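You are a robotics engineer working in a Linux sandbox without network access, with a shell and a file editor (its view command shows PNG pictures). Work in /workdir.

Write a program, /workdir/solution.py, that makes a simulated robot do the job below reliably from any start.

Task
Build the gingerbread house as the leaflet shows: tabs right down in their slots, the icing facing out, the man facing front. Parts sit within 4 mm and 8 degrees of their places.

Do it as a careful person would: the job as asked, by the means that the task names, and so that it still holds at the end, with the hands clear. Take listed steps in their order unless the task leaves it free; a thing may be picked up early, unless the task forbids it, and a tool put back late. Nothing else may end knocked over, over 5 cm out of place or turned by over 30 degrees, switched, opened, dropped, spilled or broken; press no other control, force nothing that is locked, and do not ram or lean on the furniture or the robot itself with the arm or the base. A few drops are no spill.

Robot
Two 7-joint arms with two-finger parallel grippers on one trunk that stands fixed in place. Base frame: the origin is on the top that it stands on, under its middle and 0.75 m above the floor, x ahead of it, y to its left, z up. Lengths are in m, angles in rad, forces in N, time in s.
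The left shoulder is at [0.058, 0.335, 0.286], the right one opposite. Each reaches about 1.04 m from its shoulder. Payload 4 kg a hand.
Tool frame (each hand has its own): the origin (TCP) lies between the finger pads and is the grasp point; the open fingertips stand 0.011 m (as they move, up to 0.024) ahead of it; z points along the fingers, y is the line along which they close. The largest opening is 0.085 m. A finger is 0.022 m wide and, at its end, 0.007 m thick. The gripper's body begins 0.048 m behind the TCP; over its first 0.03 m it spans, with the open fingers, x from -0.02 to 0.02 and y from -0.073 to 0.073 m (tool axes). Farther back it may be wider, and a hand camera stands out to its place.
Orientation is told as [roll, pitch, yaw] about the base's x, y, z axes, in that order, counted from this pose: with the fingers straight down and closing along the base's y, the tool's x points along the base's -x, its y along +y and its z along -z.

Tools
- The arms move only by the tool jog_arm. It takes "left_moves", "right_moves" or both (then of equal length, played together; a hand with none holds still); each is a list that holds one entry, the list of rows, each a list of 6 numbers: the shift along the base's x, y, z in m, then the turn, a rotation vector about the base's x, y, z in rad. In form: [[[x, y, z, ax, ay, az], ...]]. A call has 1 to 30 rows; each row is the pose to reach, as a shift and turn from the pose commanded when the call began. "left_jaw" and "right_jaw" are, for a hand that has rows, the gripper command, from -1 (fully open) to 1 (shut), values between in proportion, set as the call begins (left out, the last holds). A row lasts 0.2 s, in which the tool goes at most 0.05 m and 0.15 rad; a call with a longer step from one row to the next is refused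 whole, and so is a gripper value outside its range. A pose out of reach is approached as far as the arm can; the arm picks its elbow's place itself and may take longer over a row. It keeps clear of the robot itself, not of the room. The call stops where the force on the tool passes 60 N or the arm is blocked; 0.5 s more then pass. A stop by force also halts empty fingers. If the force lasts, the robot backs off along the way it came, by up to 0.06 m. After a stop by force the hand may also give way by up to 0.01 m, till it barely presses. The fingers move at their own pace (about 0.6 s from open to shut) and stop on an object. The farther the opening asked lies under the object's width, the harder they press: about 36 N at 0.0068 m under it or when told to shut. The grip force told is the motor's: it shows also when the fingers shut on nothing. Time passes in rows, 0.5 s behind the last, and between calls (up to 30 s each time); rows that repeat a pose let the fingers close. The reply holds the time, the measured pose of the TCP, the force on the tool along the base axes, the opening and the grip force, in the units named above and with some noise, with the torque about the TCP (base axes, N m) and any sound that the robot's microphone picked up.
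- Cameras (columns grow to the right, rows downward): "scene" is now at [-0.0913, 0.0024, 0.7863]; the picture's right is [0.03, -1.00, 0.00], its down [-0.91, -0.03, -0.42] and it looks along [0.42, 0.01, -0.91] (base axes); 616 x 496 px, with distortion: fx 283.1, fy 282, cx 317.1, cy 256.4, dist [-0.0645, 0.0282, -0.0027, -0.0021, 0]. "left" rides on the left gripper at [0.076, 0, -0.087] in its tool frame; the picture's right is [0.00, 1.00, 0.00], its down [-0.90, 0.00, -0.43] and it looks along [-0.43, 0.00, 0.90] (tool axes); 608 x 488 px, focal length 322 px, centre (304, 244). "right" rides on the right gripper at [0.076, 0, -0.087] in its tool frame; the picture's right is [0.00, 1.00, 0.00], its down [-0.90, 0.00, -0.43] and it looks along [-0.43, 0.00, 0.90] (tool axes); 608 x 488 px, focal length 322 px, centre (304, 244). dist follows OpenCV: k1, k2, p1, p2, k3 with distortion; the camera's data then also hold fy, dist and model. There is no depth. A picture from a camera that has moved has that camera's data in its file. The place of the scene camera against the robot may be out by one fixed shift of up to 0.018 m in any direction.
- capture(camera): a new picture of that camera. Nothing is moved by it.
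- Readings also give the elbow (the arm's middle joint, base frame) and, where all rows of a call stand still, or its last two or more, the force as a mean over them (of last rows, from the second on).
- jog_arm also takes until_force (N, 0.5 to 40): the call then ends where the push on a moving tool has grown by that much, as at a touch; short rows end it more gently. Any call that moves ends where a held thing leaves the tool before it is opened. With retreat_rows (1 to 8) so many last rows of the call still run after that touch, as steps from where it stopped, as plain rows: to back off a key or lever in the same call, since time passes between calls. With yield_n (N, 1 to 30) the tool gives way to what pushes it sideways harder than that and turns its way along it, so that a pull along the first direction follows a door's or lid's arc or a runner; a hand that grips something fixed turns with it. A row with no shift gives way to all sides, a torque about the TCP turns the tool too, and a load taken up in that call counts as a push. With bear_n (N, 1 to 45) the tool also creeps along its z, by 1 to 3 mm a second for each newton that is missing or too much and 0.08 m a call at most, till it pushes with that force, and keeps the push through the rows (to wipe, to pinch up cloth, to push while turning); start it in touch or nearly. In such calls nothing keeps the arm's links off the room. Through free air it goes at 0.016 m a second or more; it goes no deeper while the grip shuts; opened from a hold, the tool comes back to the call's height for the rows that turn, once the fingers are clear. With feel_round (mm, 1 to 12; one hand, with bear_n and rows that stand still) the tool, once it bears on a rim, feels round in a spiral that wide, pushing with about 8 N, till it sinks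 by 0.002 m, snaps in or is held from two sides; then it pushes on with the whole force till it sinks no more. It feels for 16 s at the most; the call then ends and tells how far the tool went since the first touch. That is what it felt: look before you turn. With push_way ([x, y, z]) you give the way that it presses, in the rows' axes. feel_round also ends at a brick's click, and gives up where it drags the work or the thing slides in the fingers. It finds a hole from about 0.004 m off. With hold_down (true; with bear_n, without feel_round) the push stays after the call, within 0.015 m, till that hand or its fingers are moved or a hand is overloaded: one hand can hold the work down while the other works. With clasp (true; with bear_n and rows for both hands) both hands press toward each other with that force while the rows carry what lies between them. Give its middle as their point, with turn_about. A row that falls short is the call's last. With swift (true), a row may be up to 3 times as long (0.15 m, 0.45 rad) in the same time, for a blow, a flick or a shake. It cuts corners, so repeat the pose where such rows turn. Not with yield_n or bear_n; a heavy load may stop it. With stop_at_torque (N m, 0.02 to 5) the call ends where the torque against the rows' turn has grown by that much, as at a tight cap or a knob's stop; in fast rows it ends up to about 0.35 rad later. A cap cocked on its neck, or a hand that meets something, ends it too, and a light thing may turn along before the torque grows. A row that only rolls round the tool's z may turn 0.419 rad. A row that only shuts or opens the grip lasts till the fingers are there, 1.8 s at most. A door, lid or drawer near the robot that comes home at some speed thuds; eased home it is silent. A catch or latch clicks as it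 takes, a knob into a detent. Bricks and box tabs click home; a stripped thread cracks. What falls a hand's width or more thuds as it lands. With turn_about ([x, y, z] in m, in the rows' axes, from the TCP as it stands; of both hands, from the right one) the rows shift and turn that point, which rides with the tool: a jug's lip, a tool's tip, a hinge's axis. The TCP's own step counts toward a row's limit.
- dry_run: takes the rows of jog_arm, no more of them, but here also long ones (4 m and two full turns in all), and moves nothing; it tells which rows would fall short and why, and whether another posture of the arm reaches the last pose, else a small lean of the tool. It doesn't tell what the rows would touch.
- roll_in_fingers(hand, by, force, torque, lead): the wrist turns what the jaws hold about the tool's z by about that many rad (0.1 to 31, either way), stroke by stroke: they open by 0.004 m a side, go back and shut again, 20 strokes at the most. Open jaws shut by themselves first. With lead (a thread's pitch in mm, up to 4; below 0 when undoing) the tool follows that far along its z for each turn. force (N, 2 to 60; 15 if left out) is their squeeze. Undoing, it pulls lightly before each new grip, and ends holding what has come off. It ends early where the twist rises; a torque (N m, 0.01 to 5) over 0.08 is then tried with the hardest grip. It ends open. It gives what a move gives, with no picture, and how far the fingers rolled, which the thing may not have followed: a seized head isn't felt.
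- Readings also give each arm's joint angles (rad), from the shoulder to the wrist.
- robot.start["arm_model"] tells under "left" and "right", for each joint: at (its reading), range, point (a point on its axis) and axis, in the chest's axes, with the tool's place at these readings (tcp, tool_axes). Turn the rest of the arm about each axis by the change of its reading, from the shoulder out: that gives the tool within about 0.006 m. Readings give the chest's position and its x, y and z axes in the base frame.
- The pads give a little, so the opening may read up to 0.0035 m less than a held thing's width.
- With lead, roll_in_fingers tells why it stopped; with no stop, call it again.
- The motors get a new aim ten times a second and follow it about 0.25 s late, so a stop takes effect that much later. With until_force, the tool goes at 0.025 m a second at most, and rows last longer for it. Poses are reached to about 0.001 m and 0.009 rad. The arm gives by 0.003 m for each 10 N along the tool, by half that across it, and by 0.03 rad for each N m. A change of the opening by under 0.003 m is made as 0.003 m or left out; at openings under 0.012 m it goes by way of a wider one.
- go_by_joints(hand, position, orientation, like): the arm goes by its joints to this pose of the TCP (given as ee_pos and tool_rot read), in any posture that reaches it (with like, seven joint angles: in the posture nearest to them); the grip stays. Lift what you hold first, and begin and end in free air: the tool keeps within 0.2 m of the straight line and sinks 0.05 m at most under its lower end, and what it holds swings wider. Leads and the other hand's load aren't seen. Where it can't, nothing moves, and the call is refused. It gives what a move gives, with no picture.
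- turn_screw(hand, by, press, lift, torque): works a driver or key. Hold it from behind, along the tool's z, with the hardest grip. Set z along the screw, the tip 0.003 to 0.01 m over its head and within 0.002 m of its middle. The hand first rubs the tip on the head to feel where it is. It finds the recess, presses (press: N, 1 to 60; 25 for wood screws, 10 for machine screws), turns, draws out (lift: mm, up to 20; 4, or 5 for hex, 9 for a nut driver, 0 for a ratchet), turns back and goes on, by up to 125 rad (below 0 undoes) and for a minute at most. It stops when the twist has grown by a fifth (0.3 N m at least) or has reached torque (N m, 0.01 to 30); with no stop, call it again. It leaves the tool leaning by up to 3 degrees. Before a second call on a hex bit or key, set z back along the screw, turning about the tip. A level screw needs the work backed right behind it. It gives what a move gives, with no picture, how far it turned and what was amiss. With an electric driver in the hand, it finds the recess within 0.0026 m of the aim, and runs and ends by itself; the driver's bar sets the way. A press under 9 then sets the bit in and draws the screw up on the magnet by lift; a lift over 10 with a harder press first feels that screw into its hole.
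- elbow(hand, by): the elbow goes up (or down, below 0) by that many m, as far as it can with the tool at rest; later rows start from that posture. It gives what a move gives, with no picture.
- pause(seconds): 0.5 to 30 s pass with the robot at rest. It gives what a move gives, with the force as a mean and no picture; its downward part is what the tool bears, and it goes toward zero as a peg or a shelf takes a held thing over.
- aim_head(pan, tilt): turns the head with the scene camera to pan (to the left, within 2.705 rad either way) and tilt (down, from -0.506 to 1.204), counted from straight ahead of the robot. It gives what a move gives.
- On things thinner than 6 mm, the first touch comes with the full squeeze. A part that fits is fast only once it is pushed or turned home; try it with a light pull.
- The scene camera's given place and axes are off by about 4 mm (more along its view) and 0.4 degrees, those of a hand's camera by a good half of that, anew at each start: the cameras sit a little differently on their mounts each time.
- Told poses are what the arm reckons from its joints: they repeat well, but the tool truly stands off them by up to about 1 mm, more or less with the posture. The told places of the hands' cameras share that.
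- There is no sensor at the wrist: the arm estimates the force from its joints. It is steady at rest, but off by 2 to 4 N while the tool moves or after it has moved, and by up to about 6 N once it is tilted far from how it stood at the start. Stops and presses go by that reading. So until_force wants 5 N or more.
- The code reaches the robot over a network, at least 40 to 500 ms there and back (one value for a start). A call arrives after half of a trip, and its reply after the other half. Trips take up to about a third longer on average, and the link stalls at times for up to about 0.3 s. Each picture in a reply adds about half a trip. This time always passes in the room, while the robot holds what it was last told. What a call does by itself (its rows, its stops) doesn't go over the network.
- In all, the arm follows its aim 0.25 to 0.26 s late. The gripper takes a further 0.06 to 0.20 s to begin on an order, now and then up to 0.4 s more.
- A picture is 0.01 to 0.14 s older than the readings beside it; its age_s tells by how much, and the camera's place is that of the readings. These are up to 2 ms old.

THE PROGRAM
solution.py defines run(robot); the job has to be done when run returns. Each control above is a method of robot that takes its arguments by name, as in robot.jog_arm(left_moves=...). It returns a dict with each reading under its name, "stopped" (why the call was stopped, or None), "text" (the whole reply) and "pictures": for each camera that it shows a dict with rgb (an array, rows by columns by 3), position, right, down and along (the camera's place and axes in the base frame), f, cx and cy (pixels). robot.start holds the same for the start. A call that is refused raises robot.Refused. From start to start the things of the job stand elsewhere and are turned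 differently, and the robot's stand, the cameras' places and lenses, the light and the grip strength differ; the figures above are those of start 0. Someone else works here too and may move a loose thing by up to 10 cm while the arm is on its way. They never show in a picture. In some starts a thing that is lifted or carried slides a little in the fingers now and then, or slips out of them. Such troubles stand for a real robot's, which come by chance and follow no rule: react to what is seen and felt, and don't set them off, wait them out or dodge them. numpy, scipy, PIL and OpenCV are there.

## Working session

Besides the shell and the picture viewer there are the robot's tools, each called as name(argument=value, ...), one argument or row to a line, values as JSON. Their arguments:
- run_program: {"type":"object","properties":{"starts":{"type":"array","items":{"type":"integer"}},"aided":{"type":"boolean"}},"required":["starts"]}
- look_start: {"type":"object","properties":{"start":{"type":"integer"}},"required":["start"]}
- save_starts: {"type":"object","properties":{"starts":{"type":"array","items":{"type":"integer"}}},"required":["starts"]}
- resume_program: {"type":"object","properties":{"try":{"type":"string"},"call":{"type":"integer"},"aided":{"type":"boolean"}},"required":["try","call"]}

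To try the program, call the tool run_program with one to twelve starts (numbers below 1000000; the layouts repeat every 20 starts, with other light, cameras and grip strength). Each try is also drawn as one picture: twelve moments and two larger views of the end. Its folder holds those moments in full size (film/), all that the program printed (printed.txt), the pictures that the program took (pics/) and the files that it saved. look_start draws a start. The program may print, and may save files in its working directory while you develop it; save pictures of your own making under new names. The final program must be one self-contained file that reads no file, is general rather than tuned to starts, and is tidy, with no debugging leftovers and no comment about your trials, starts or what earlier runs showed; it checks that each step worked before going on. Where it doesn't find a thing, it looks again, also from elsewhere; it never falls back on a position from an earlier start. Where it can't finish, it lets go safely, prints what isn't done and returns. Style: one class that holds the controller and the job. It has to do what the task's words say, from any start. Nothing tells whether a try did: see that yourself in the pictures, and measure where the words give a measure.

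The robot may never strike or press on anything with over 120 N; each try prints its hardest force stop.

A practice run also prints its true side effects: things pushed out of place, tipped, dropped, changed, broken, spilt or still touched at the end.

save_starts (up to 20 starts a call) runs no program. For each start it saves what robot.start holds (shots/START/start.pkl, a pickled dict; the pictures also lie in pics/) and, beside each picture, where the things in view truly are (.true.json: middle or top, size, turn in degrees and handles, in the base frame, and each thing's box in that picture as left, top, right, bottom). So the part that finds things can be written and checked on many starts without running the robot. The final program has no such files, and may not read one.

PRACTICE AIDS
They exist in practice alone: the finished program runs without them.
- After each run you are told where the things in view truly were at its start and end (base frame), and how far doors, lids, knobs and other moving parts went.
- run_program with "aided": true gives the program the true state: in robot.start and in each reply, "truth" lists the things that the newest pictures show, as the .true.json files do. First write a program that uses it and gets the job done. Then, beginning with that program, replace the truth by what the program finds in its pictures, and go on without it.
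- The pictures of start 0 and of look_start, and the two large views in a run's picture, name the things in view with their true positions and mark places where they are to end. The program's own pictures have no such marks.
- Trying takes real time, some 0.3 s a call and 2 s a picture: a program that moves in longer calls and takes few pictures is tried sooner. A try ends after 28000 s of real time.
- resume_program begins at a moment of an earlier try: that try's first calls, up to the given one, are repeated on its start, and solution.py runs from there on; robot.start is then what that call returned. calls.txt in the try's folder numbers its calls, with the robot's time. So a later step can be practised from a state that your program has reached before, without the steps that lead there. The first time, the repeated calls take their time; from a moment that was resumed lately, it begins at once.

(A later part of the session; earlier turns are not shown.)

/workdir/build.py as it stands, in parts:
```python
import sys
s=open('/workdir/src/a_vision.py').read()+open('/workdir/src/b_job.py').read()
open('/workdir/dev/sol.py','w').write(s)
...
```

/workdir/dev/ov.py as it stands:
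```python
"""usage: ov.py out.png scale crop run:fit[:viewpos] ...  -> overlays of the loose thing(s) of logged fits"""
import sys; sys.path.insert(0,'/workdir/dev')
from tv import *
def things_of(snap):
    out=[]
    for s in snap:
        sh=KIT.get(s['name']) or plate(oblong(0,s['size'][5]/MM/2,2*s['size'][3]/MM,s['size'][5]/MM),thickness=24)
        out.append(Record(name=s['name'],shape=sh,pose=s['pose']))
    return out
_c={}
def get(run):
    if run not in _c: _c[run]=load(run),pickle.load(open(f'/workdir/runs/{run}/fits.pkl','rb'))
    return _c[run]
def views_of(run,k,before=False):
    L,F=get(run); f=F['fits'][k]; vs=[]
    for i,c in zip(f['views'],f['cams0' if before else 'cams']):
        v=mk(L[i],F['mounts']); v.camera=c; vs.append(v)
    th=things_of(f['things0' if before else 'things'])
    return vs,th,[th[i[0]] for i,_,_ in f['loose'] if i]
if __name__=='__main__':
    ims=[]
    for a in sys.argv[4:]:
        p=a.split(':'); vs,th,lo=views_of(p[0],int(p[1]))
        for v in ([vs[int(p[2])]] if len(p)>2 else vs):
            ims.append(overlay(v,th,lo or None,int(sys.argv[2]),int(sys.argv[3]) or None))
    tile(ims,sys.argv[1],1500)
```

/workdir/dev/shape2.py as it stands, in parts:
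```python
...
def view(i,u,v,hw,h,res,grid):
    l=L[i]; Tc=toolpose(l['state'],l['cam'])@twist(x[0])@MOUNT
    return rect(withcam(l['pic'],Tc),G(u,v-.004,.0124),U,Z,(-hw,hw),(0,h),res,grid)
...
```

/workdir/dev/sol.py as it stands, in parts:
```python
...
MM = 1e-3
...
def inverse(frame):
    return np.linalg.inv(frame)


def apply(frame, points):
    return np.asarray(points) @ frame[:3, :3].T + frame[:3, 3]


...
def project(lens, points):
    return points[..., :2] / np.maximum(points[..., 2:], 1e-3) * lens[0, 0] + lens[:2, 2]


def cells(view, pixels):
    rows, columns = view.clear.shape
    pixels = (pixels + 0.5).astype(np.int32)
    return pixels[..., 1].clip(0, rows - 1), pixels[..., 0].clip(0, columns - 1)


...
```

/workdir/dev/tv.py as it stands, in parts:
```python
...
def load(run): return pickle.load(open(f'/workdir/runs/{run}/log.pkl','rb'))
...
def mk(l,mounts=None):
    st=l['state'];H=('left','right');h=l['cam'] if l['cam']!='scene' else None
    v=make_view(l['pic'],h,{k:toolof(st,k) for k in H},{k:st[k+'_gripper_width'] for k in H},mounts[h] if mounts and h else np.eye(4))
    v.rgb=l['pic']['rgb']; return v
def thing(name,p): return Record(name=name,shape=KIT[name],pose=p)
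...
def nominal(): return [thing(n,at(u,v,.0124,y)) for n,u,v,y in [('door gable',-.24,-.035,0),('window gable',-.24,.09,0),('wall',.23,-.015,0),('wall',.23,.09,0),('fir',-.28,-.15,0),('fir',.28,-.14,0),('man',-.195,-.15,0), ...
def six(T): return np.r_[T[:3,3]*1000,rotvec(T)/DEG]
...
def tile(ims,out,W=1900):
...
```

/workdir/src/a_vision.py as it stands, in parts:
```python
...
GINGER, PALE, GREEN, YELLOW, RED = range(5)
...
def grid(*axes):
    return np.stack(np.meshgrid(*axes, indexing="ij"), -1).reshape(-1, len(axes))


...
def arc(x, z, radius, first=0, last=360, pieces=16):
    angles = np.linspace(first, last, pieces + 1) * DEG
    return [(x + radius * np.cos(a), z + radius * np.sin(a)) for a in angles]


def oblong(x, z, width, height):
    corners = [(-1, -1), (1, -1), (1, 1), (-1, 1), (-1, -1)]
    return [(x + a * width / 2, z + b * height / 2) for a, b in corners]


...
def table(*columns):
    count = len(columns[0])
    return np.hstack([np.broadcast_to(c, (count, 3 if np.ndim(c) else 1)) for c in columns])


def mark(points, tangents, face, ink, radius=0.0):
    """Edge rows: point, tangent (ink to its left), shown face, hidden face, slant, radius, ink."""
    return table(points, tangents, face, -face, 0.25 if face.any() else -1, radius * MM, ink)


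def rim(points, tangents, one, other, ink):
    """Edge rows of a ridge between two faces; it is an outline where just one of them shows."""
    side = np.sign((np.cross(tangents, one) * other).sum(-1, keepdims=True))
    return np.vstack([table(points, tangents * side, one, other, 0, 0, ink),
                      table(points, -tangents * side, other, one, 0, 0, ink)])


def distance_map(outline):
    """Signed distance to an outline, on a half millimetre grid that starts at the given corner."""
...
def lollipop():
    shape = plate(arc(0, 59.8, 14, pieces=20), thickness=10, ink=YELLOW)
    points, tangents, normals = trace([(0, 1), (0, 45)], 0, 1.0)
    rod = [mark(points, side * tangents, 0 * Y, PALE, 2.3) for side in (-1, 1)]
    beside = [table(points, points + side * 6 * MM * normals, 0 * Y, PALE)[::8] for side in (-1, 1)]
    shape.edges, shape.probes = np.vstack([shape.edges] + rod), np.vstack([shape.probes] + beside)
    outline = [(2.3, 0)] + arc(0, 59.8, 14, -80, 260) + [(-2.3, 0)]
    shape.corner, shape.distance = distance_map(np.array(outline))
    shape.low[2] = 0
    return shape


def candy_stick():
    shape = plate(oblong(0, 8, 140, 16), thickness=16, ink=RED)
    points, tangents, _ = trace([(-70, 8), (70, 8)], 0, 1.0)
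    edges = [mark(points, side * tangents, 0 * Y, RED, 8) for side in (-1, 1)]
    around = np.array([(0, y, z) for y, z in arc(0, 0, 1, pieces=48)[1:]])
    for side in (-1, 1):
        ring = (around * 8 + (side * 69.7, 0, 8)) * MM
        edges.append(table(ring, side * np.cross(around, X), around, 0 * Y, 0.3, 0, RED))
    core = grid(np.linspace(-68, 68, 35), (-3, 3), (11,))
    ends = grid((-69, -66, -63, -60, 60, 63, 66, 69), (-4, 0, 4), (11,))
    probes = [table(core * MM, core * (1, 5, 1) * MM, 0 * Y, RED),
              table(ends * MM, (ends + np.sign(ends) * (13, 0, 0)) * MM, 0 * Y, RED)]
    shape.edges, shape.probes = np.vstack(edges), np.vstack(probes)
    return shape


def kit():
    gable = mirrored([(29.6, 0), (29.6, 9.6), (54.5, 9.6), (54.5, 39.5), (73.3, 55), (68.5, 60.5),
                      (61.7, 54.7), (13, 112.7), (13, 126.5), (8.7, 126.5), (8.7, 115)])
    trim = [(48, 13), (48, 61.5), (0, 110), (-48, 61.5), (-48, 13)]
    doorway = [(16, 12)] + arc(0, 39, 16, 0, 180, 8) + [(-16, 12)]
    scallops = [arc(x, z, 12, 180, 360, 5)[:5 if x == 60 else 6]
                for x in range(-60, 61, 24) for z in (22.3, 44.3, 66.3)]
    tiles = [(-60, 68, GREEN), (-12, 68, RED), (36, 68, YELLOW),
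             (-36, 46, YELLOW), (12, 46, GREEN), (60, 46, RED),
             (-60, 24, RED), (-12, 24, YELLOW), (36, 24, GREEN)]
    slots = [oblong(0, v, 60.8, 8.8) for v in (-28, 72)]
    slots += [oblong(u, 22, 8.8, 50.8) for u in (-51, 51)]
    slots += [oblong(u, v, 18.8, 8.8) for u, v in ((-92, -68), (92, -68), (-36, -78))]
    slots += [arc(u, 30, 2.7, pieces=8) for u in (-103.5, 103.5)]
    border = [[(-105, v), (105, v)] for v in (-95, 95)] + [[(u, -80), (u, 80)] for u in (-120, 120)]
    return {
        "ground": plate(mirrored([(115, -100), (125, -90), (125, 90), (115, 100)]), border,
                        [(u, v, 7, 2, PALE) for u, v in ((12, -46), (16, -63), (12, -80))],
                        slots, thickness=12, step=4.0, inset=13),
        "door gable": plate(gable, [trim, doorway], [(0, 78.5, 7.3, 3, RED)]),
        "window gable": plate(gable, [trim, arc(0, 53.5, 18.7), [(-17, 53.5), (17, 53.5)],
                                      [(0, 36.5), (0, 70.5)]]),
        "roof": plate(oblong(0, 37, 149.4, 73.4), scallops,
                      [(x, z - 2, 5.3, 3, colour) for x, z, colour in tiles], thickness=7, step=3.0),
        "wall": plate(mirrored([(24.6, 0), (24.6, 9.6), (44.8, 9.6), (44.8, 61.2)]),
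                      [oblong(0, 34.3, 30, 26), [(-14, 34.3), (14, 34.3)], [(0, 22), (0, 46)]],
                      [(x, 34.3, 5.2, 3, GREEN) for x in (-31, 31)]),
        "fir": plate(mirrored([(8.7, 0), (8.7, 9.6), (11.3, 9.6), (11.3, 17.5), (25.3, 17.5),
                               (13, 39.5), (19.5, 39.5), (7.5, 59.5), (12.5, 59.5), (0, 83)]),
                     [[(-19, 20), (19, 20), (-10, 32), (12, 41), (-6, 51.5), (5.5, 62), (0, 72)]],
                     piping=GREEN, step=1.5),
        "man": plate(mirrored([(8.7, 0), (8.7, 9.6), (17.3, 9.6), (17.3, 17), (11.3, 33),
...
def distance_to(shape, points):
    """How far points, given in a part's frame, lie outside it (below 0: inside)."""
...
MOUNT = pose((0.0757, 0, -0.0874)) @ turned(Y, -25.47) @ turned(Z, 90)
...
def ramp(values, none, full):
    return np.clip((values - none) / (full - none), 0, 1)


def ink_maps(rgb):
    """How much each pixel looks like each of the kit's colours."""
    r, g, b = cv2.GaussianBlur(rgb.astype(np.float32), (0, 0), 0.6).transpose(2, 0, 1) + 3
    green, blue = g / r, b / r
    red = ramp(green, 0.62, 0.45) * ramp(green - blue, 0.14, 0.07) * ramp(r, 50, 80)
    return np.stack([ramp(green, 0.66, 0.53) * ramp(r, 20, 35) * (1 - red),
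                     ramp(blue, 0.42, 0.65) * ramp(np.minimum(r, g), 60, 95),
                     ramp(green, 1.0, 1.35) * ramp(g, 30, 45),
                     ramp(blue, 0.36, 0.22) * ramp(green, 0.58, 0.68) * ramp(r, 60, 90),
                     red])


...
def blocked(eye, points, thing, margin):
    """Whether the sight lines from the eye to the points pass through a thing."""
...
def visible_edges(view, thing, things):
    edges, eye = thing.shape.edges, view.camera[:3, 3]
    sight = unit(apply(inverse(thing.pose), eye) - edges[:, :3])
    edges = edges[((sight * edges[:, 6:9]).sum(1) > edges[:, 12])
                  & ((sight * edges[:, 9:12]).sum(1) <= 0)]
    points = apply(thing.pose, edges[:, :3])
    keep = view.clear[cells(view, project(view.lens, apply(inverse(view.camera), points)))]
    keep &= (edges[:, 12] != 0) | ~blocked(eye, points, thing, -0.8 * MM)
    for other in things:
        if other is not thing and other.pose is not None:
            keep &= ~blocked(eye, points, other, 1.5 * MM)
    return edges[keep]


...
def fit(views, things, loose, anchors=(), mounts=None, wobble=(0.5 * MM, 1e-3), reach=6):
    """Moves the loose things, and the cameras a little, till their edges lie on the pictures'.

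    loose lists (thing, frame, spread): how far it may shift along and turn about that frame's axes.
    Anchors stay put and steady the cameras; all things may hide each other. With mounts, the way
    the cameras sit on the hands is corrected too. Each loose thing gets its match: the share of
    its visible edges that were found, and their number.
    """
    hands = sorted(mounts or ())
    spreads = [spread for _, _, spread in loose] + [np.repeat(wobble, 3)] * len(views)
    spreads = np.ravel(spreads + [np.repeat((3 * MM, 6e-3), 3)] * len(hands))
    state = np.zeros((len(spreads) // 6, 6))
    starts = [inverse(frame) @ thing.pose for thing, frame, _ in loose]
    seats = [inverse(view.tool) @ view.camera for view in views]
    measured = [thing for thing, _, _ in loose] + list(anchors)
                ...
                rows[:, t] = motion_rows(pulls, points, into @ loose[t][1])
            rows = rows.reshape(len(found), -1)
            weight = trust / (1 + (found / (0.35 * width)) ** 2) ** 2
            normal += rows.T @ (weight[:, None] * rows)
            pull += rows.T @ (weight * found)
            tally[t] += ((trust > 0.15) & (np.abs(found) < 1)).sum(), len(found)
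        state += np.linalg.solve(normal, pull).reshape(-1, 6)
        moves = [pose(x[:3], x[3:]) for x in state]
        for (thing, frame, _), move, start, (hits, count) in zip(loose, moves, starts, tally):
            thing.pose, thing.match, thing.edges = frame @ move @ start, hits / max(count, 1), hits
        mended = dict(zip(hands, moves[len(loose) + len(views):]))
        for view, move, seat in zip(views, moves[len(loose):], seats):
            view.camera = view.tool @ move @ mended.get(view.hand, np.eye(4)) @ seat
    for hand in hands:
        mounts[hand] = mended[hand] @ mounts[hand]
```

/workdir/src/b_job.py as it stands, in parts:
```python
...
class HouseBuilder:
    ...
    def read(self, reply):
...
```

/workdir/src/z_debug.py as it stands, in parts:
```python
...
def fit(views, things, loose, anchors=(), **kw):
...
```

View /tmp/a.png

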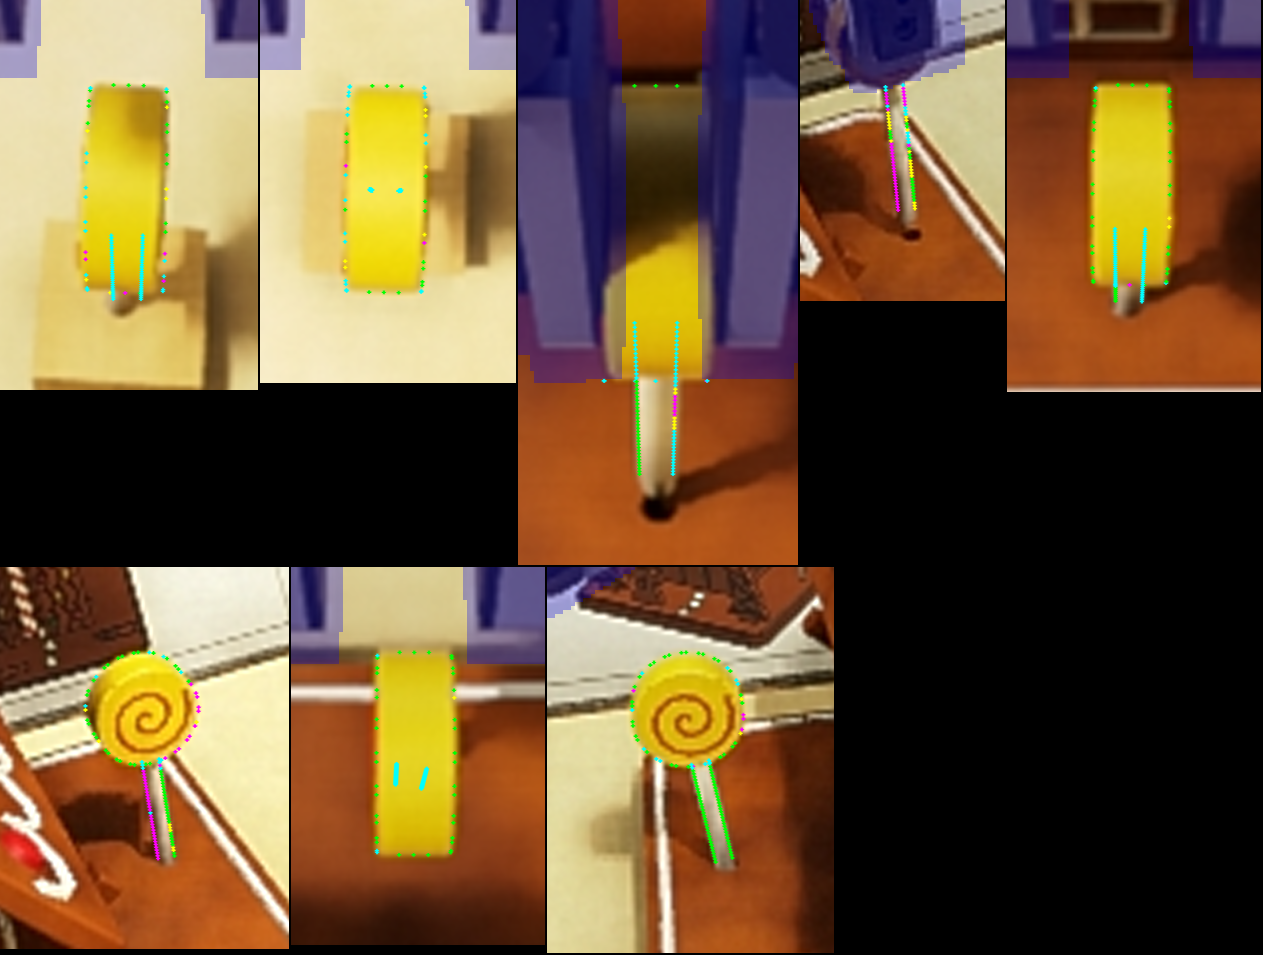

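```bash
cd /workdir && cat > dev/t9.py <<'E'
import sys; sys.path.insert(0,'/workdir/dev')
from ov import *
for s in (100,102,103,105,107,109):
    run=f'011_start{s}'; L,F=get(run); out=[]
    for k,f in enumerate(F['fits']):
        if f['loose'] and f['loose'][0][0] and f['things'][f['loose'][0][0][0]]['name']=='lollipop' and len(f['views'])==1:
            vs,th,lo=views_of(run,k); v=vs[0]; p=lo[0].pose
            def col(pts):
                c=v.rgb[cells(v,project(v.lens,apply(inverse(v.camera)@p,np.array(pts)*MM)))].astype(float)+3
                return ' '.join('%3d/%.2f/%.2f'%(r,g/r,(g-b)/r) for r,g,b in c)
            print(s,k,'disc',col([(0,0,74),(7,0,72),(-7,0,72)]),' holder',col([(9,9,14),(-9,-9,14),(9,-9,14),(-9,9,14)]),' board',col([(0,30,0),(0,-30,0)]))
E
python3 dev/t9.py; python3 dev/ov.py /tmp/a.png 3 22 011_start109:62 011_start109:64 011_start109:66 011_start109:69
```

```text
100 70 disc 177/0.79/0.70 194/0.88/0.77 176/0.78/0.70  holder 187/0.81/0.42 191/0.85/0.41 192/0.86/0.39 149/0.72/0.44  board 165/0.82/0.35 199/0.93/0.24
100 76 disc 207/0.89/0.78 136/0.80/0.38 215/0.79/0.58  holder 206/0.90/0.80 190/0.83/0.44 201/0.88/0.83 194/0.82/0.41  board 196/0.91/0.29 200/0.92/0.26
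102 70 disc 204/0.85/0.75 225/0.92/0.79 204/0.82/0.73  holder 212/0.85/0.43 220/0.87/0.40 219/0.89/0.42 190/0.77/0.40  board 194/0.85/0.34 228/0.96/0.24
102 76 disc 226/0.94/0.72 221/0.91/0.85 220/0.93/0.79  holder 211/0.86/0.39 208/0.84/0.38 207/0.84/0.39 202/0.83/0.41  board 143/0.80/0.38 221/0.96/0.21
103 70 disc 226/0.89/0.76 241/0.95/0.77 206/0.83/0.71  holder 227/0.88/0.42 234/0.90/0.38 234/0.91/0.38 217/0.82/0.40  board 183/0.85/0.34 246/0.97/0.18
103 76 disc 256/0.95/0.82 258/0.97/0.69 237/0.92/0.53  holder 231/0.85/0.38 241/0.94/0.25 244/0.87/0.36 227/0.93/0.26  board 160/0.81/0.36 255/0.98/0.18
105 70 disc 182/0.81/0.70 203/0.91/0.76 177/0.80/0.68  holder 194/0.85/0.42 195/0.88/0.39 197/0.89/0.39 182/0.78/0.41  board 173/0.83/0.33 203/0.94/0.20
105 76 disc 216/0.92/0.70 214/0.92/0.76 212/0.91/0.83  holder 204/0.86/0.37 201/0.85/0.38 203/0.85/0.37 207/0.87/0.36  board 142/0.79/0.37 215/0.94/0.18
107 70 disc 194/0.82/0.73 214/0.91/0.74 189/0.81/0.71  holder 201/0.86/0.45 195/0.79/0.64 205/0.89/0.40 156/0.72/0.47  board 183/0.84/0.36 213/0.93/0.22
107 76 disc 231/0.87/0.58 227/0.86/0.67 231/0.87/0.63  holder 221/0.90/0.85 211/0.88/0.37 213/0.90/0.36 225/0.91/0.75  board 143/0.76/0.39 224/0.95/0.17
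109 70 disc 216/0.84/0.74 239/0.92/0.73 201/0.79/0.68  holder 230/0.87/0.42 229/0.83/0.45 234/0.91/0.38 194/0.76/0.43  board 191/0.83/0.36 241/0.95/0.20
109 76 disc 251/0.94/0.60 246/0.92/0.81 246/0.93/0.77  holder 237/0.89/0.38 234/0.88/0.38 237/0.88/0.38 230/0.86/0.39  board 163/0.81/0.38 249/0.96/0.16
```

View /tmp/a.png

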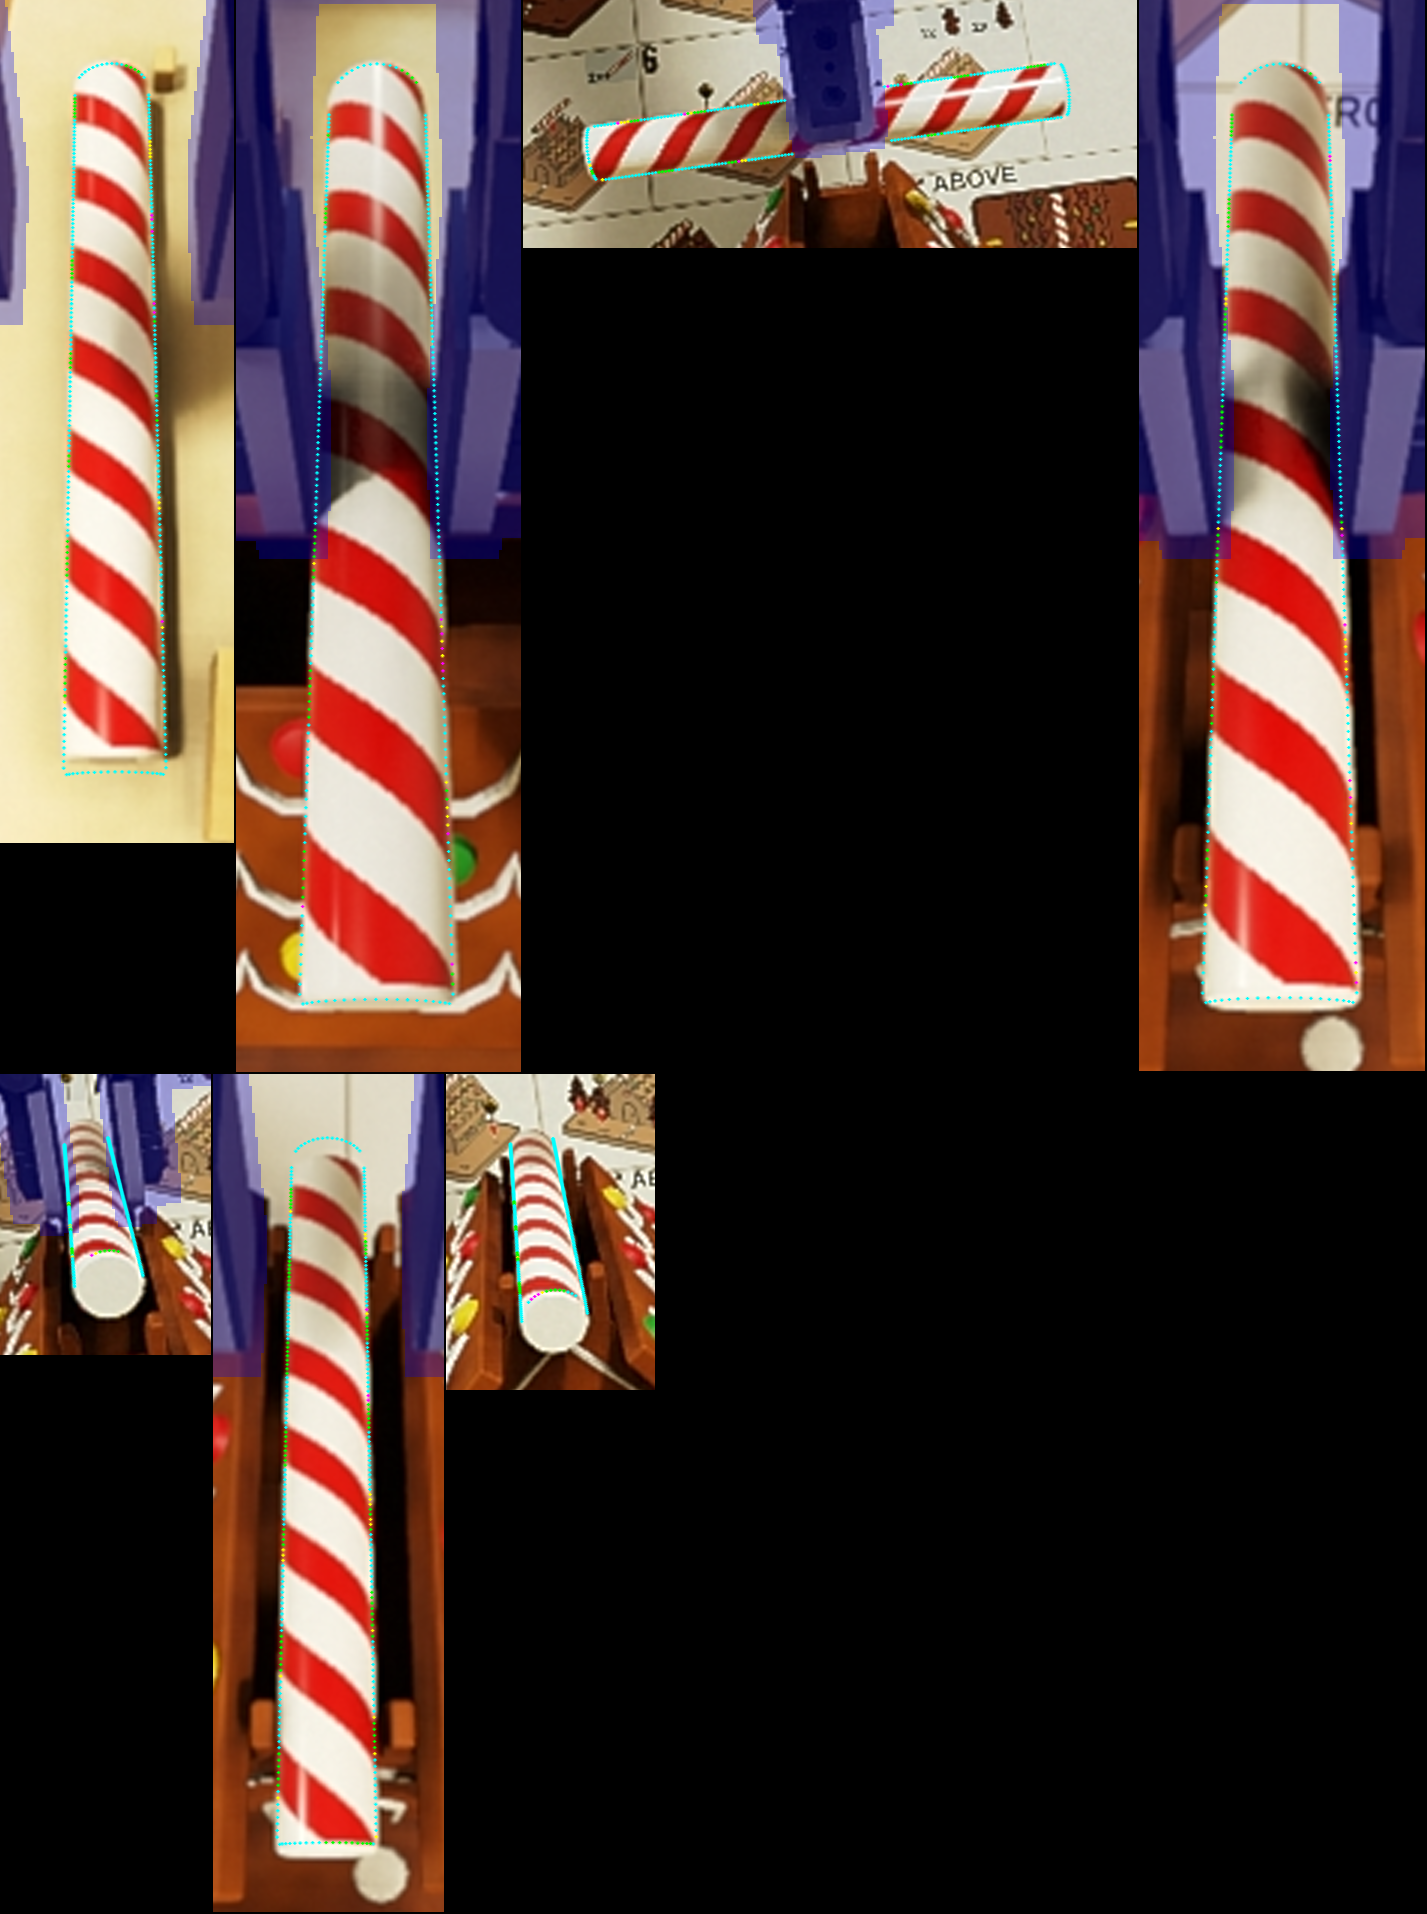

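```bash
cd /workdir && cat dev/t7.py | head -40; grep -h " fir \| man " runs/011_start109/printed.txt | cut -c1-150; grep -h "roof m" runs/011_start109/printed.txt | cut -c1-150; ls runs/008_start8 runs/006_start8; python3 - <<'E'
import pickle
for r in ('008_start8','007_start8','005_start8','003_start8','002_start8'):
    try:
        L=pickle.load(open(f'/workdir/runs/{r}/log.pkl','rb')); print(r,[(i,l.get('tag'),l['cam'][0]) for i,l in enumerate(L) if any(k in str(l.get('tag')) for k in('fir','man'))])
    except Exception as e: print(r,e)
E
```

```text
from tv import *
import sys
views=[]
for run,shift in (('010_start108',0),('010_start104',0),('010_start107',.05)):
    L=load(run);F=pickle.load(open(f'/workdir/runs/{run}/fits.pkl','rb'))
    for i in range(1,8):
        v=mk(L[i],F['mounts']); v.camera=F['fits'][5]['cams'][i-1]
        v.camera=G0@pose((0,0,.0244))@inverse(F['site'])@v.camera; views.append(v)
N=nominal()
def rect(v,t,y,sc=6):
    lo,hi=t.shape.low/MM-6,t.shape.high/MM+6
    xs=np.arange(lo[0],hi[0],1/sc); zs=np.arange(hi[2],lo[2],-1/sc)
    P=np.stack([*np.broadcast_arrays(xs[None],np.array([[y]]),zs[:,None])],-1)*MM
    uv=project(v.lens,apply(inverse(v.camera)@t.pose,P)).astype(np.float32)
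    im=cv2.remap(v.rgb[:,:,::-1],uv,None,cv2.INTER_CUBIC); ok=v.clear[cells(v,uv)]
    return im,ok,(lo[0],hi[2])
ims=[]
for k in map(int,sys.argv[1].split(',')):
    t=N[k]; best=[]
    for v in views:
        d=apply(inverse(t.pose),v.camera[:3,3])-t.shape.middle; r=np.linalg.norm(d)
        im,ok,o=rect(v,t,t.shape.low[1]/MM-.5)
        best.append((-d[1]/r/r*ok.mean()**4,im))
    best.sort(key=lambda b:-b[0]); im=np.mean([b[1] for b in best[:3]],0); im=(255*(im/255)**.7).astype(np.uint8)
    e=t.shape.edges; e=e[e[:,1]<-1*MM]
    for p in e[:,:3]/MM: cv2.circle(im,(int((p[0]-o[0])*6*16),int((o[1]-p[2])*6*16)),20,(255,0,0),-1,cv2.LINE_AA,4)
    ims.append(im)
tile(ims,'/workdir/m0.png',2000)
  fit 12 [1, 2, 3, 4, 5, 6, 7] fir m 0.65/174 moved [ 0.33 -1.54 -0.38  0.44 -0.19  1.22] at [-280.33 -150.46  -12.38   -0.3    -0.69 -178.78]
search fir 0.4 0.8
  fit 13 [1, 2, 3, 4, 5, 6, 7] fir m 0.55/163 moved [-0.3   0.25 -0.02  0.44  0.28  1.87] at [ 279.7  -139.75  -12.02    0.44    0.28    1.87]
search fir 0.31 0.8
  fit 14 [1, 2, 3, 4, 5, 6, 7] man m 0.60/350 moved [ 0.87 -2.19 -0.4  -0.7   0.36  0.47] at [-195.13 -150.19  -12.4    -0.7     0.36    0.47]
search man 0.46 0.64
===== man call 176
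plan man [-10.29  -1.4   78.16   0.   -36.     0.  ] gaps [24.08  2.5 ]
  fit 8 [1, 2, 3, 4, 5, 6, 7] roof m 0.70/1045 moved [-0.49  0.22 -0.07  0.23 -0.18 -0.31] at [364.22  24.49 -12.07   0.04  -0.32 -90.31]
  fit 9 [1, 2, 3, 4, 5, 6, 7] roof m 0.70/857 moved [0.91 0.28 0.05 0.48 0.19 0.2 ] at [-380.28   24.91  -11.95    0.22    0.53   90.2 ]
  fit 46 [41] roof m 0.72/76 moved [ 0.07  0.22 -0.01 -0.01  0.02 -0.26] at [-380.5    24.98  -11.96    0.2     0.54   89.94]
  fit 48 [42, 43] roof m 0.78/470 moved [-0.15 -0.09  0.6  -0.15 -0.23  0.17] at [160.15  22.67  76.1    0.16  -0.43   0.17]
  fit 50 [44, 45] roof m 0.62/94 moved [ 0.47 -0.25 -0.65 -0.08 -0.23  0.03] off [  0.37 -14.45  18.39   4.81  -0.32  -0.02]
  fit 52 [46, 47] roof m 0.66/177 moved [ 0.73 -0.23  0.02 -0.33  0.04 -0.11] off [-0.25 -0.13 -0.11  0.81  0.25 -0.1 ]
  fit 53 [48, 49] roof m 0.70/396 moved [-0.77 -0.45  0.28 -0.04  0.4   0.16] off [-0.77 -0.45  0.28 -0.04  0.4   0.16]
  fit 54 [50] roof m 0.94/137 moved [-0.37  1.59 -0.04 -0.29 -0.27  0.26] at [365.81  24.85 -12.1   -0.4   -0.31 -90.05]
  fit 56 [51, 52] roof m 0.75/493 moved [ 0.33 -0.2  -0.24 -0.14  0.12 -0.12] at [-159.06   21.4    75.03   -0.41    0.06   -0.22]
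  fit 58 [53, 54] roof m 0.73/139 moved [-1.24  0.31 -0.61  0.25  0.42  0.14] off [ -1.41 -13.93  18.51   8.15   0.33   0.33]
  fit 60 [55, 56] roof m 0.74/238 moved [ 0.14 -0.96 -0.39 -0.88 -0.26 -0.08] off [ 0.37 -0.47  0.02  6.98 -0.16  0.03]
  fit 61 [57, 58] roof m 0.68/565 moved [ 1.55 -0.82  0.29 -0.21  0.07 -0.38] off [ 1.55 -0.82  0.29 -0.21  0.07 -0.38]
runs/006_start8:
calls.txt
film
film.png
pics
printed.txt
solution.py

runs/008_start8:
calls.txt
film
film.png
log.pkl
pics
printed.txt
solution.py
008_start8 [(7, 'fir 45 0.1', 'r'), (8, 'fir 135 0.1', 'r'), (11, 'man 45 0.1', 'r'), (12, 'man 135 0.1', 'r')]
007_start8 [(14, 'fir 45', 'r'), (15, 'fir 135', 'r'), (16, 'fir 225', 'r')]
005_start8 []
003_start8 []
002_start8 []
```

```bash
cd /workdir && cat > dev/rect.py <<'E'
import sys; sys.path.insert(0,'/workdir/dev')
from ov import *
def rect(v,t,y=None,sc=6,ticks=True):
    y=t.shape.low[1]/MM if y is None else y
    lo,hi=np.floor(t.shape.low/MM-6),np.ceil(t.shape.high/MM+6)
    xs=np.arange(lo[0],hi[0],1/sc); zs=np.arange(hi[2],lo[2],-1/sc)
    P=np.stack([*np.broadcast_arrays(xs[None],np.array([[y]]),zs[:,None])],-1)*MM
    uv=project(v.lens,apply(inverse(v.camera)@t.pose,P)).astype(np.float32)
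    im=cv2.remap(v.rgb[:,:,::-1],uv,None,cv2.INTER_CUBIC); im=(255*(im/255)**.7).astype(np.uint8)
    e=t.shape.edges; e=e[e[:,1]<-1*MM] if y<0 else e[e[:,1]>1*MM]
    for p in e[:,:3]/MM: cv2.circle(im,(int((p[0]-lo[0])*sc*16),int((hi[2]-p[2])*sc*16)),20,(255,0,0),-1,cv2.LINE_AA,4)
    if ticks:
        for z in range(0,int(hi[2]),10): cv2.putText(im,'-%d'%z,(0,int((hi[2]-z)*sc)+4),0,.35,(255,255,255))
        for x in range(-70,71,10): cv2.putText(im,'|%d'%x,(int((x-lo[0])*sc)-2,12),0,.35,(255,255,255))
    return im
if __name__=='__main__':
    ims=[]
    for k in (48,56):
        vs,th,lo=views_of('011_start109',k); fit(vs[1:],th,[(lo[0],lo[0].pose,np.repeat((.001,.01),3))],wobble=(1e-5,1e-5),reach=3); ims.append(rect(vs[1],lo[0],sc=4))
    L=load('008_start8'); N=nominal()
    for i,k in ((7,4),(8,4),(11,6),(12,6)):
        v=mk(L[i]); t=nominal()[k]; fit([v],[t],[(t,t.pose,np.array([.004,.004,.002,.003,.003,.003]))],wobble=(1e-5,1e-5),reach=10)
        print(six(inverse(N[k].pose)@t.pose),t.match); ims.append(rect(v,t,sc=6))
    tile(ims,'/tmp/a.png',1450)
E
python3 dev/rect.py
```

```text
[-0.  0.  0.  0.  0.  0.] 0.0
[-0.  0.  0.  0.  0.  0.] 0.0
[0. 0. 0. 0. 0. 0.] 0.0
[0. 0. 0. 0. 0. 0.] 0.0
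```

View /tmp/a.png

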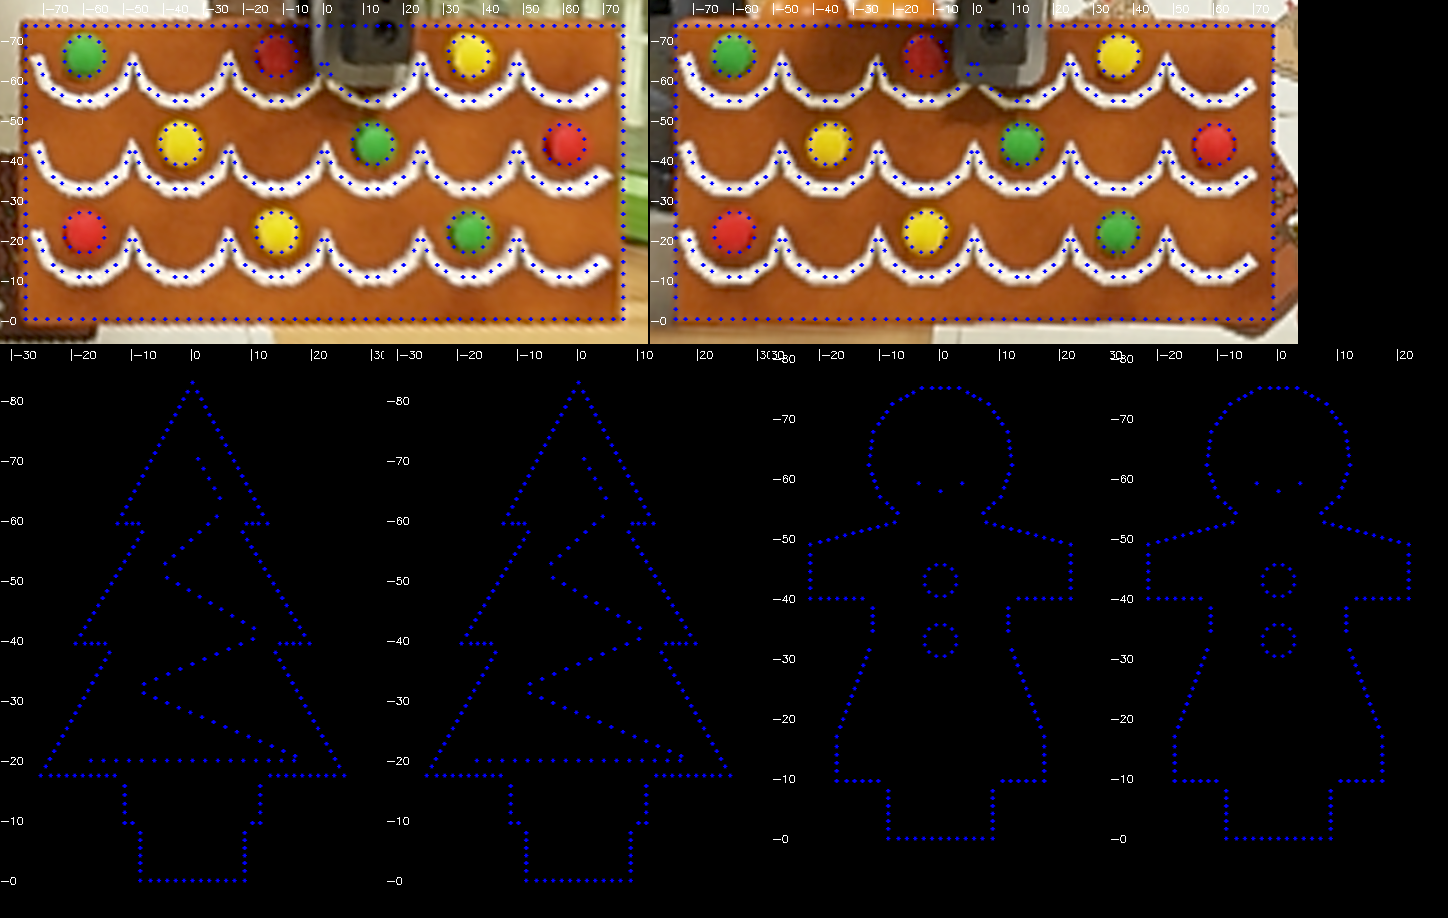

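```bash
cd /workdir && cp src/a_vision.py dev/a_vision_011.py && cp src/b_job.py dev/b_job_011.py && python3 - <<'E'
s=open('src/a_vision.py').read()
def rep(a,b):
    global s
    assert s.count(a)==1,(s.count(a),a)
    s=s.replace(a,b)
rep('''    beside = [table(points, points + side * 6 * MM * normals, 0 * Y, PALE)[::8] for side in (-1, 1)]
    shape.edges, shape.probes = np.vstack([shape.edges] + rod), np.vstack([shape.probes] + beside)
    outline = [(2.3, 0)] + arc(0, 59.8, 14, -80, 260) + [(-2.3, 0)]
    shape.corner, shape.distance = distance_map(np.array(outline))
    shape.low[2] = 0
''','''    beside = [table(points, points + side * 6 * MM * normals, 0 * Y, PALE)[::8] for side in (-1, 1)]
    shape.edges, shape.probes = np.vstack([shape.edges] + rod), np.vstack([shape.probes] + beside)
    shape.low[2] = 0
''')
rep('''    edges = [mark(points, side * tangents, 0 * Y, RED, 8) for side in (-1, 1)]
    around = np.array([(0, y, z) for y, z in arc(0, 0, 1, pieces=48)[1:]])
    for side in (-1, 1):
        ring = (around * 8 + (side * 69.7, 0, 8)) * MM
        edges.append(table(ring, side * np.cross(around, X), around, 0 * Y, 0.3, 0, RED))
''','''    edges = [mark(points[::step], side * tangents[::step], 0 * Y, ink, 8)
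             for side in (-1, 1) for ink, step in ((RED, 2), (PALE, 6))]
    around = np.array([(0, y, z) for y, z in arc(0, 0, 1, pieces=48)[1:]])
    for side in (-1, 1):
        stripes_end, cap = ((around * 8 + (side * x, 0, 8)) * MM for x in (68.5, 70))
        edges.append(table(stripes_end, side * np.cross(around, X), around, 0 * Y, 0.3, 0, RED))
        edges.append(rim(cap, np.cross(around, X), around, side * X, PALE))
''')
rep('''for x in range(-60, 61, 24) for z in (22.3, 44.3, 66.3)]
    tiles = [(-60, 68, GREEN), (-12, 68, RED), (36, 68, YELLOW),
             (-36, 46, YELLOW), (12, 46, GREEN), (60, 46, RED),
             (-60, 24, RED), (-12, 24, YELLOW), (36, 24, GREEN)]''','''for x in range(-60, 61, 24) for z in (23, 45, 67)]
    tiles = [(-60, 67, GREEN), (-12, 67, RED), (36, 67, YELLOW),
             (-36, 45, YELLOW), (12, 45, GREEN), (60, 45, RED),
             (-60, 23, RED), (-12, 23, YELLOW), (36, 23, GREEN)]''')
rep('''oblong(0, 37, 149.4, 73.4), scallops,
                      [(x, z - 2, 5.3''','''oblong(0, 37.3, 149.4, 74.2), scallops,
                      [(x, z, 5.3''')
rep('''ramp(blue, 0.36, 0.22) * ramp(green, 0.58, 0.68)''','''ramp(green - blue, 0.46, 0.58) * ramp(green, 0.58, 0.68) * ramp(green, 1.2, 1.05)''')
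rep('''    keep &= (edges[:, 12] != 0) | ~blocked(eye, points, thing, -0.8 * MM)
''','''    exempt = (edges[:, 12] > 0) | (distance_to(thing.shape, edges[:, :3]) < -0.9 * MM)
    keep &= exempt | ~blocked(eye, points, thing, -0.8 * MM)
''')
rep('''    the cameras sit on the hands is corrected too. Each loose thing gets its match: the share of
    its visible edges that were found, and their number.''','''    the cameras sit on the hands is corrected too. Each of the loose things and anchors gets its
    hits and match: the number of its visible edges that were found, and their share.''')
rep('''        for (thing, frame, _), move, start, (hits, count) in zip(loose, moves, starts, tally):
            thing.pose, thing.match, thing.edges = frame @ move @ start, hits / max(count, 1), hits
''','''        for (thing, frame, _), move, start in zip(loose, moves, starts):
            thing.pose = frame @ move @ start
''')
rep('''    for hand in hands:
        mounts[hand] = mended[hand] @ mounts[hand]
''','''    for thing, (hits, count) in zip(measured, tally):
        thing.hits, thing.match = hits, hits / max(count, 1)
    for hand in hands:
        mounts[hand] = mended[hand] @ mounts[hand]


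def sweet_rows(view, shape, seat):
    """How much of each sweet's colour lies in each picture row, where a held part shows."""
    corners = grid(*zip(shape.low - 3 * MM * Y, shape.high))
    pixels = project(view.lens, apply(inverse(view.camera) @ view.tool @ seat, corners))
    strip = np.zeros(view.clear.shape, np.uint8)
    cv2.fillConvexPoly(strip, cv2.convexHull(pixels.astype(np.int32)), 1)
    return (view.inks[GREEN:] * strip).sum(2)


def row_shift(before, after):
    """By how many picture rows the sweets have moved."""
    shifts = sorted(range(-20, 21), key=abs)
    return max(shifts, key=lambda shift: (np.roll(before, shift, 1) * after).sum())
''')
open('src/a_vision.py','w').write(s)
E
cat > dev/t10.py <<'E'
import sys; sys.path.insert(0,'/workdir/dev')
from ov import *
for s in (100,102,103,105,107,109):
    run=f'011_start{s}'; L,F=get(run); ref=None; line=''
    for k,f in enumerate(F['fits']):
        if not(f['loose'] and f['loose'][0][0]): continue
        n=f['things'][f['loose'][0][0][0]]['name']
        if n in('wall','roof','candy stick') and len(f['views'])==2 and f['kw'].get('reach')==4:
            vs,th,lo=views_of(run,k); v=vs[0]; p=lo[0]
            if f['loose'][0][2][0]>2*MM: seat=inverse(v.tool)@p.pose; v.camera=v.tool@F['mounts']['left']@MOUNT; ref=sweet_rows(v,p.shape,seat); line+=f' | {n} {ref.sum():.0f}:'
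            else:
                v.camera=v.tool@F['mounts']['left']@MOUNT; r=sweet_rows(v,p.shape,seat); line+=f' {row_shift(ref,r)}({r.sum():.0f})'
    print(s,line)
    for k,f in enumerate(F['fits']):
        if not(f['loose'] and f['loose'][0][0]): continue
        n=f['things'][f['loose'][0][0][0]]['name']
        if n=='candy stick' and len(f['views'])<=2:
            vs,th,lo=views_of(run,k,True); p=lo[0]; old=things_of(f['things'])[f['loose'][0][0][0]].pose
            if len(vs)==2: p.pose=old
            fit(vs,th,[(p,f['loose'][0][1],f['loose'][0][2])],[th[0]] if f['anchors'] else [],**f['kw'])
            print('   ',k,'%.2f/%d'%(p.match,p.hits),six(inverse(old)@p.pose),six(inverse(F['site'])@p.pose)[:3])
    t=[t for l in L for t in (l['truth'] or []) if t['name']=='candy stick'][-1]; print('    truth',apply(inverse(F['site']),t['centre'])*1000)
E
python3 dev/t10.py
```

```text
100  | wall 152: 0(129) 1(102) | wall 79: 0(105) 1(82) | roof 472: 0(417) 0(449) | roof 437: 0(387) 0(448) | candy stick 6220: 1(6241) 1(6292)
    62 0.13/35 [-0.44 -0.19  0.    0.   -0.01  0.53] [ 255.78 -175.25  -12.  ]
    64 0.20/93 [0.73 0.01 0.33 0.   0.06 0.01] [  3.07  22.35 135.14]
    66 0.20/91 [ 0.16 -0.02  0.1  -0.   -0.04 -0.  ] [  0.07  22.27 128.39]
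    68 0.21/94 [ 0.18 -0.03  0.42 -0.    0.15  0.03] [ -0.41  21.66 108.16]
    69 0.35/173 [-0.59 -0.04  0.63  0.1  -1.15  0.06] [  0.69  22.58 106.69]
    truth [ -0.11  22.21 113.22]
102  | wall 143: 0(89) 1(82) | wall 141: 0(158) 10(187) | roof 569: 0(472) 0(614) | roof 384: -1(315) -1(429) | candy stick 5013: 0(4746) 0(4759)
    62 0.21/55 [-1.83  0.02  0.01 -0.01  0.04  0.18] [-216.6    41.14  -12.  ]
    64 0.08/39 [ 0.56  0.07 -0.17  0.01 -0.17  0.06] [ 17.6   22.49 130.56]
    66 0.14/69 [ 0.24  0.02 -0.2  -0.   -0.26  0.08] [ -0.15  22.08 128.55]
    68 0.12/60 [ 0.22  0.01 -0.18 -0.01 -0.19  0.13] [  0.02  21.85 106.78]
    69 0.14/63 [ 0.21  0.02 -3.43 -0.02 -1.34  0.07] [-0.84 22.96 99.87]
    truth [ 0.39 32.21 60.37]
103  | wall 119: 0(79) 0(78) | wall 83: 0(114) 0(101) | roof 508: 0(392) -1(443) | roof 441: 0(348) 0(465) | candy stick 4788: 1(4725) 1(4892)
    62 0.17/46 [-3.32 -0.43 -0.    0.01  0.2  -0.28] [ -84.43 -137.19  -12.01]
    64 0.28/136 [-0.76 -0.15 -0.12 -0.01  0.03 -0.06] [  0.7   22.12 137.4 ]
    66 0.32/157 [-0.77 -0.06 -0.47 -0.    0.24  0.08] [  0.48  21.1  128.8 ]
    68 0.32/160 [-0.74 -0.03 -0.22 -0.   -0.39 -0.02] [  0.06  21.76 106.68]
    69 0.35/175 [-0.94 -0.    0.34  0.05 -0.98  0.04] [  0.12  21.45 108.17]
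    truth [ -0.45  20.82 109.87]
105  | wall 104: 0(102) 1(93) | wall 104: 0(124) 0(112) | roof 482: -1(381) -1(458) | roof 354: -1(297) -1(398) | candy stick 4287: 1(4167) 1(4334)
    62 0.15/41 [ 1.99  0.67 -0.   -0.01 -0.3   1.29] [  -4.15 -138.05  -12.  ]
    64 0.27/135 [-1.08  0.05 -0.06  0.   -0.17  0.  ] [ -3.35  22.03 137.6 ]
    66 0.29/142 [-0.81 -0.02 -0.33 -0.   -0.01  0.04] [  0.41  23.25 129.11]
    68 0.34/170 [-1.01  0.02 -0.02  0.    0.69 -0.02] [  0.27  23.03 107.09]
    69 0.39/198 [0.71 0.07 0.91 0.01 0.92 0.01] [ -0.49  23.24 106.28]
    truth [ -0.46  23.39 114.96]
107  | wall 56: 0(67) 1(65) | wall 153: 0(176) 0(155) | roof 65: 0(8) 12(10) | roof 333: -1(254) 0(308) | candy stick 4052: 0(4260) 0(4277)
    62 0.16/42 [-0.58 -0.08 -0.    0.    0.   -0.34] [  36.51 -191.69  -12.01]
    64 0.22/105 [-4.18 -0.04  0.36  0.   -0.14 -0.08] [  0.51  21.75 135.94]
    66 0.14/70 [-0.19 -0.13  0.11 -0.01  0.17 -0.04] [  0.22  22.61 129.2 ]
    68 0.16/80 [-0.05 -0.07  0.32 -0.01  0.2   0.06] [  0.34  22.11 106.75]
    69 0.38/191 [-3.08 -0.02 -1.33  0.05  1.01  0.11] [  0.66  17.28 105.8 ]
    truth [  0.19  17.73 110.64]
109  | wall 106: 0(85) 1(80) | wall 104: 0(143) 0(149) | roof 532: -1(421) -1(486) | roof 376: 0(302) 0(418) | candy stick 4396: 0(4269) 0(4458)
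    62 0.20/52 [ 3.75 -0.03  0.01 -0.   -0.2   0.01] [ 135.63 -175.8   -12.  ]
    64 0.29/141 [-0.32 -0.   -0.03  0.    0.11  0.05] [ -2.39  21.55 137.88]
    66 0.31/151 [-0.48 -0.05 -0.37  0.    0.14  0.01] [  0.11  22.16 128.44]
    68 0.33/162 [-0.66 -0.03 -0.15  0.    0.31 -0.05] [ -0.18  22.25 106.61]
    69 0.39/195 [ 1.37 -0.09 -1.43  0.14 -1.2   0.03] [ -1.07  22.22 106.14]
    truth [ -1.08  22.41 112.09]
```

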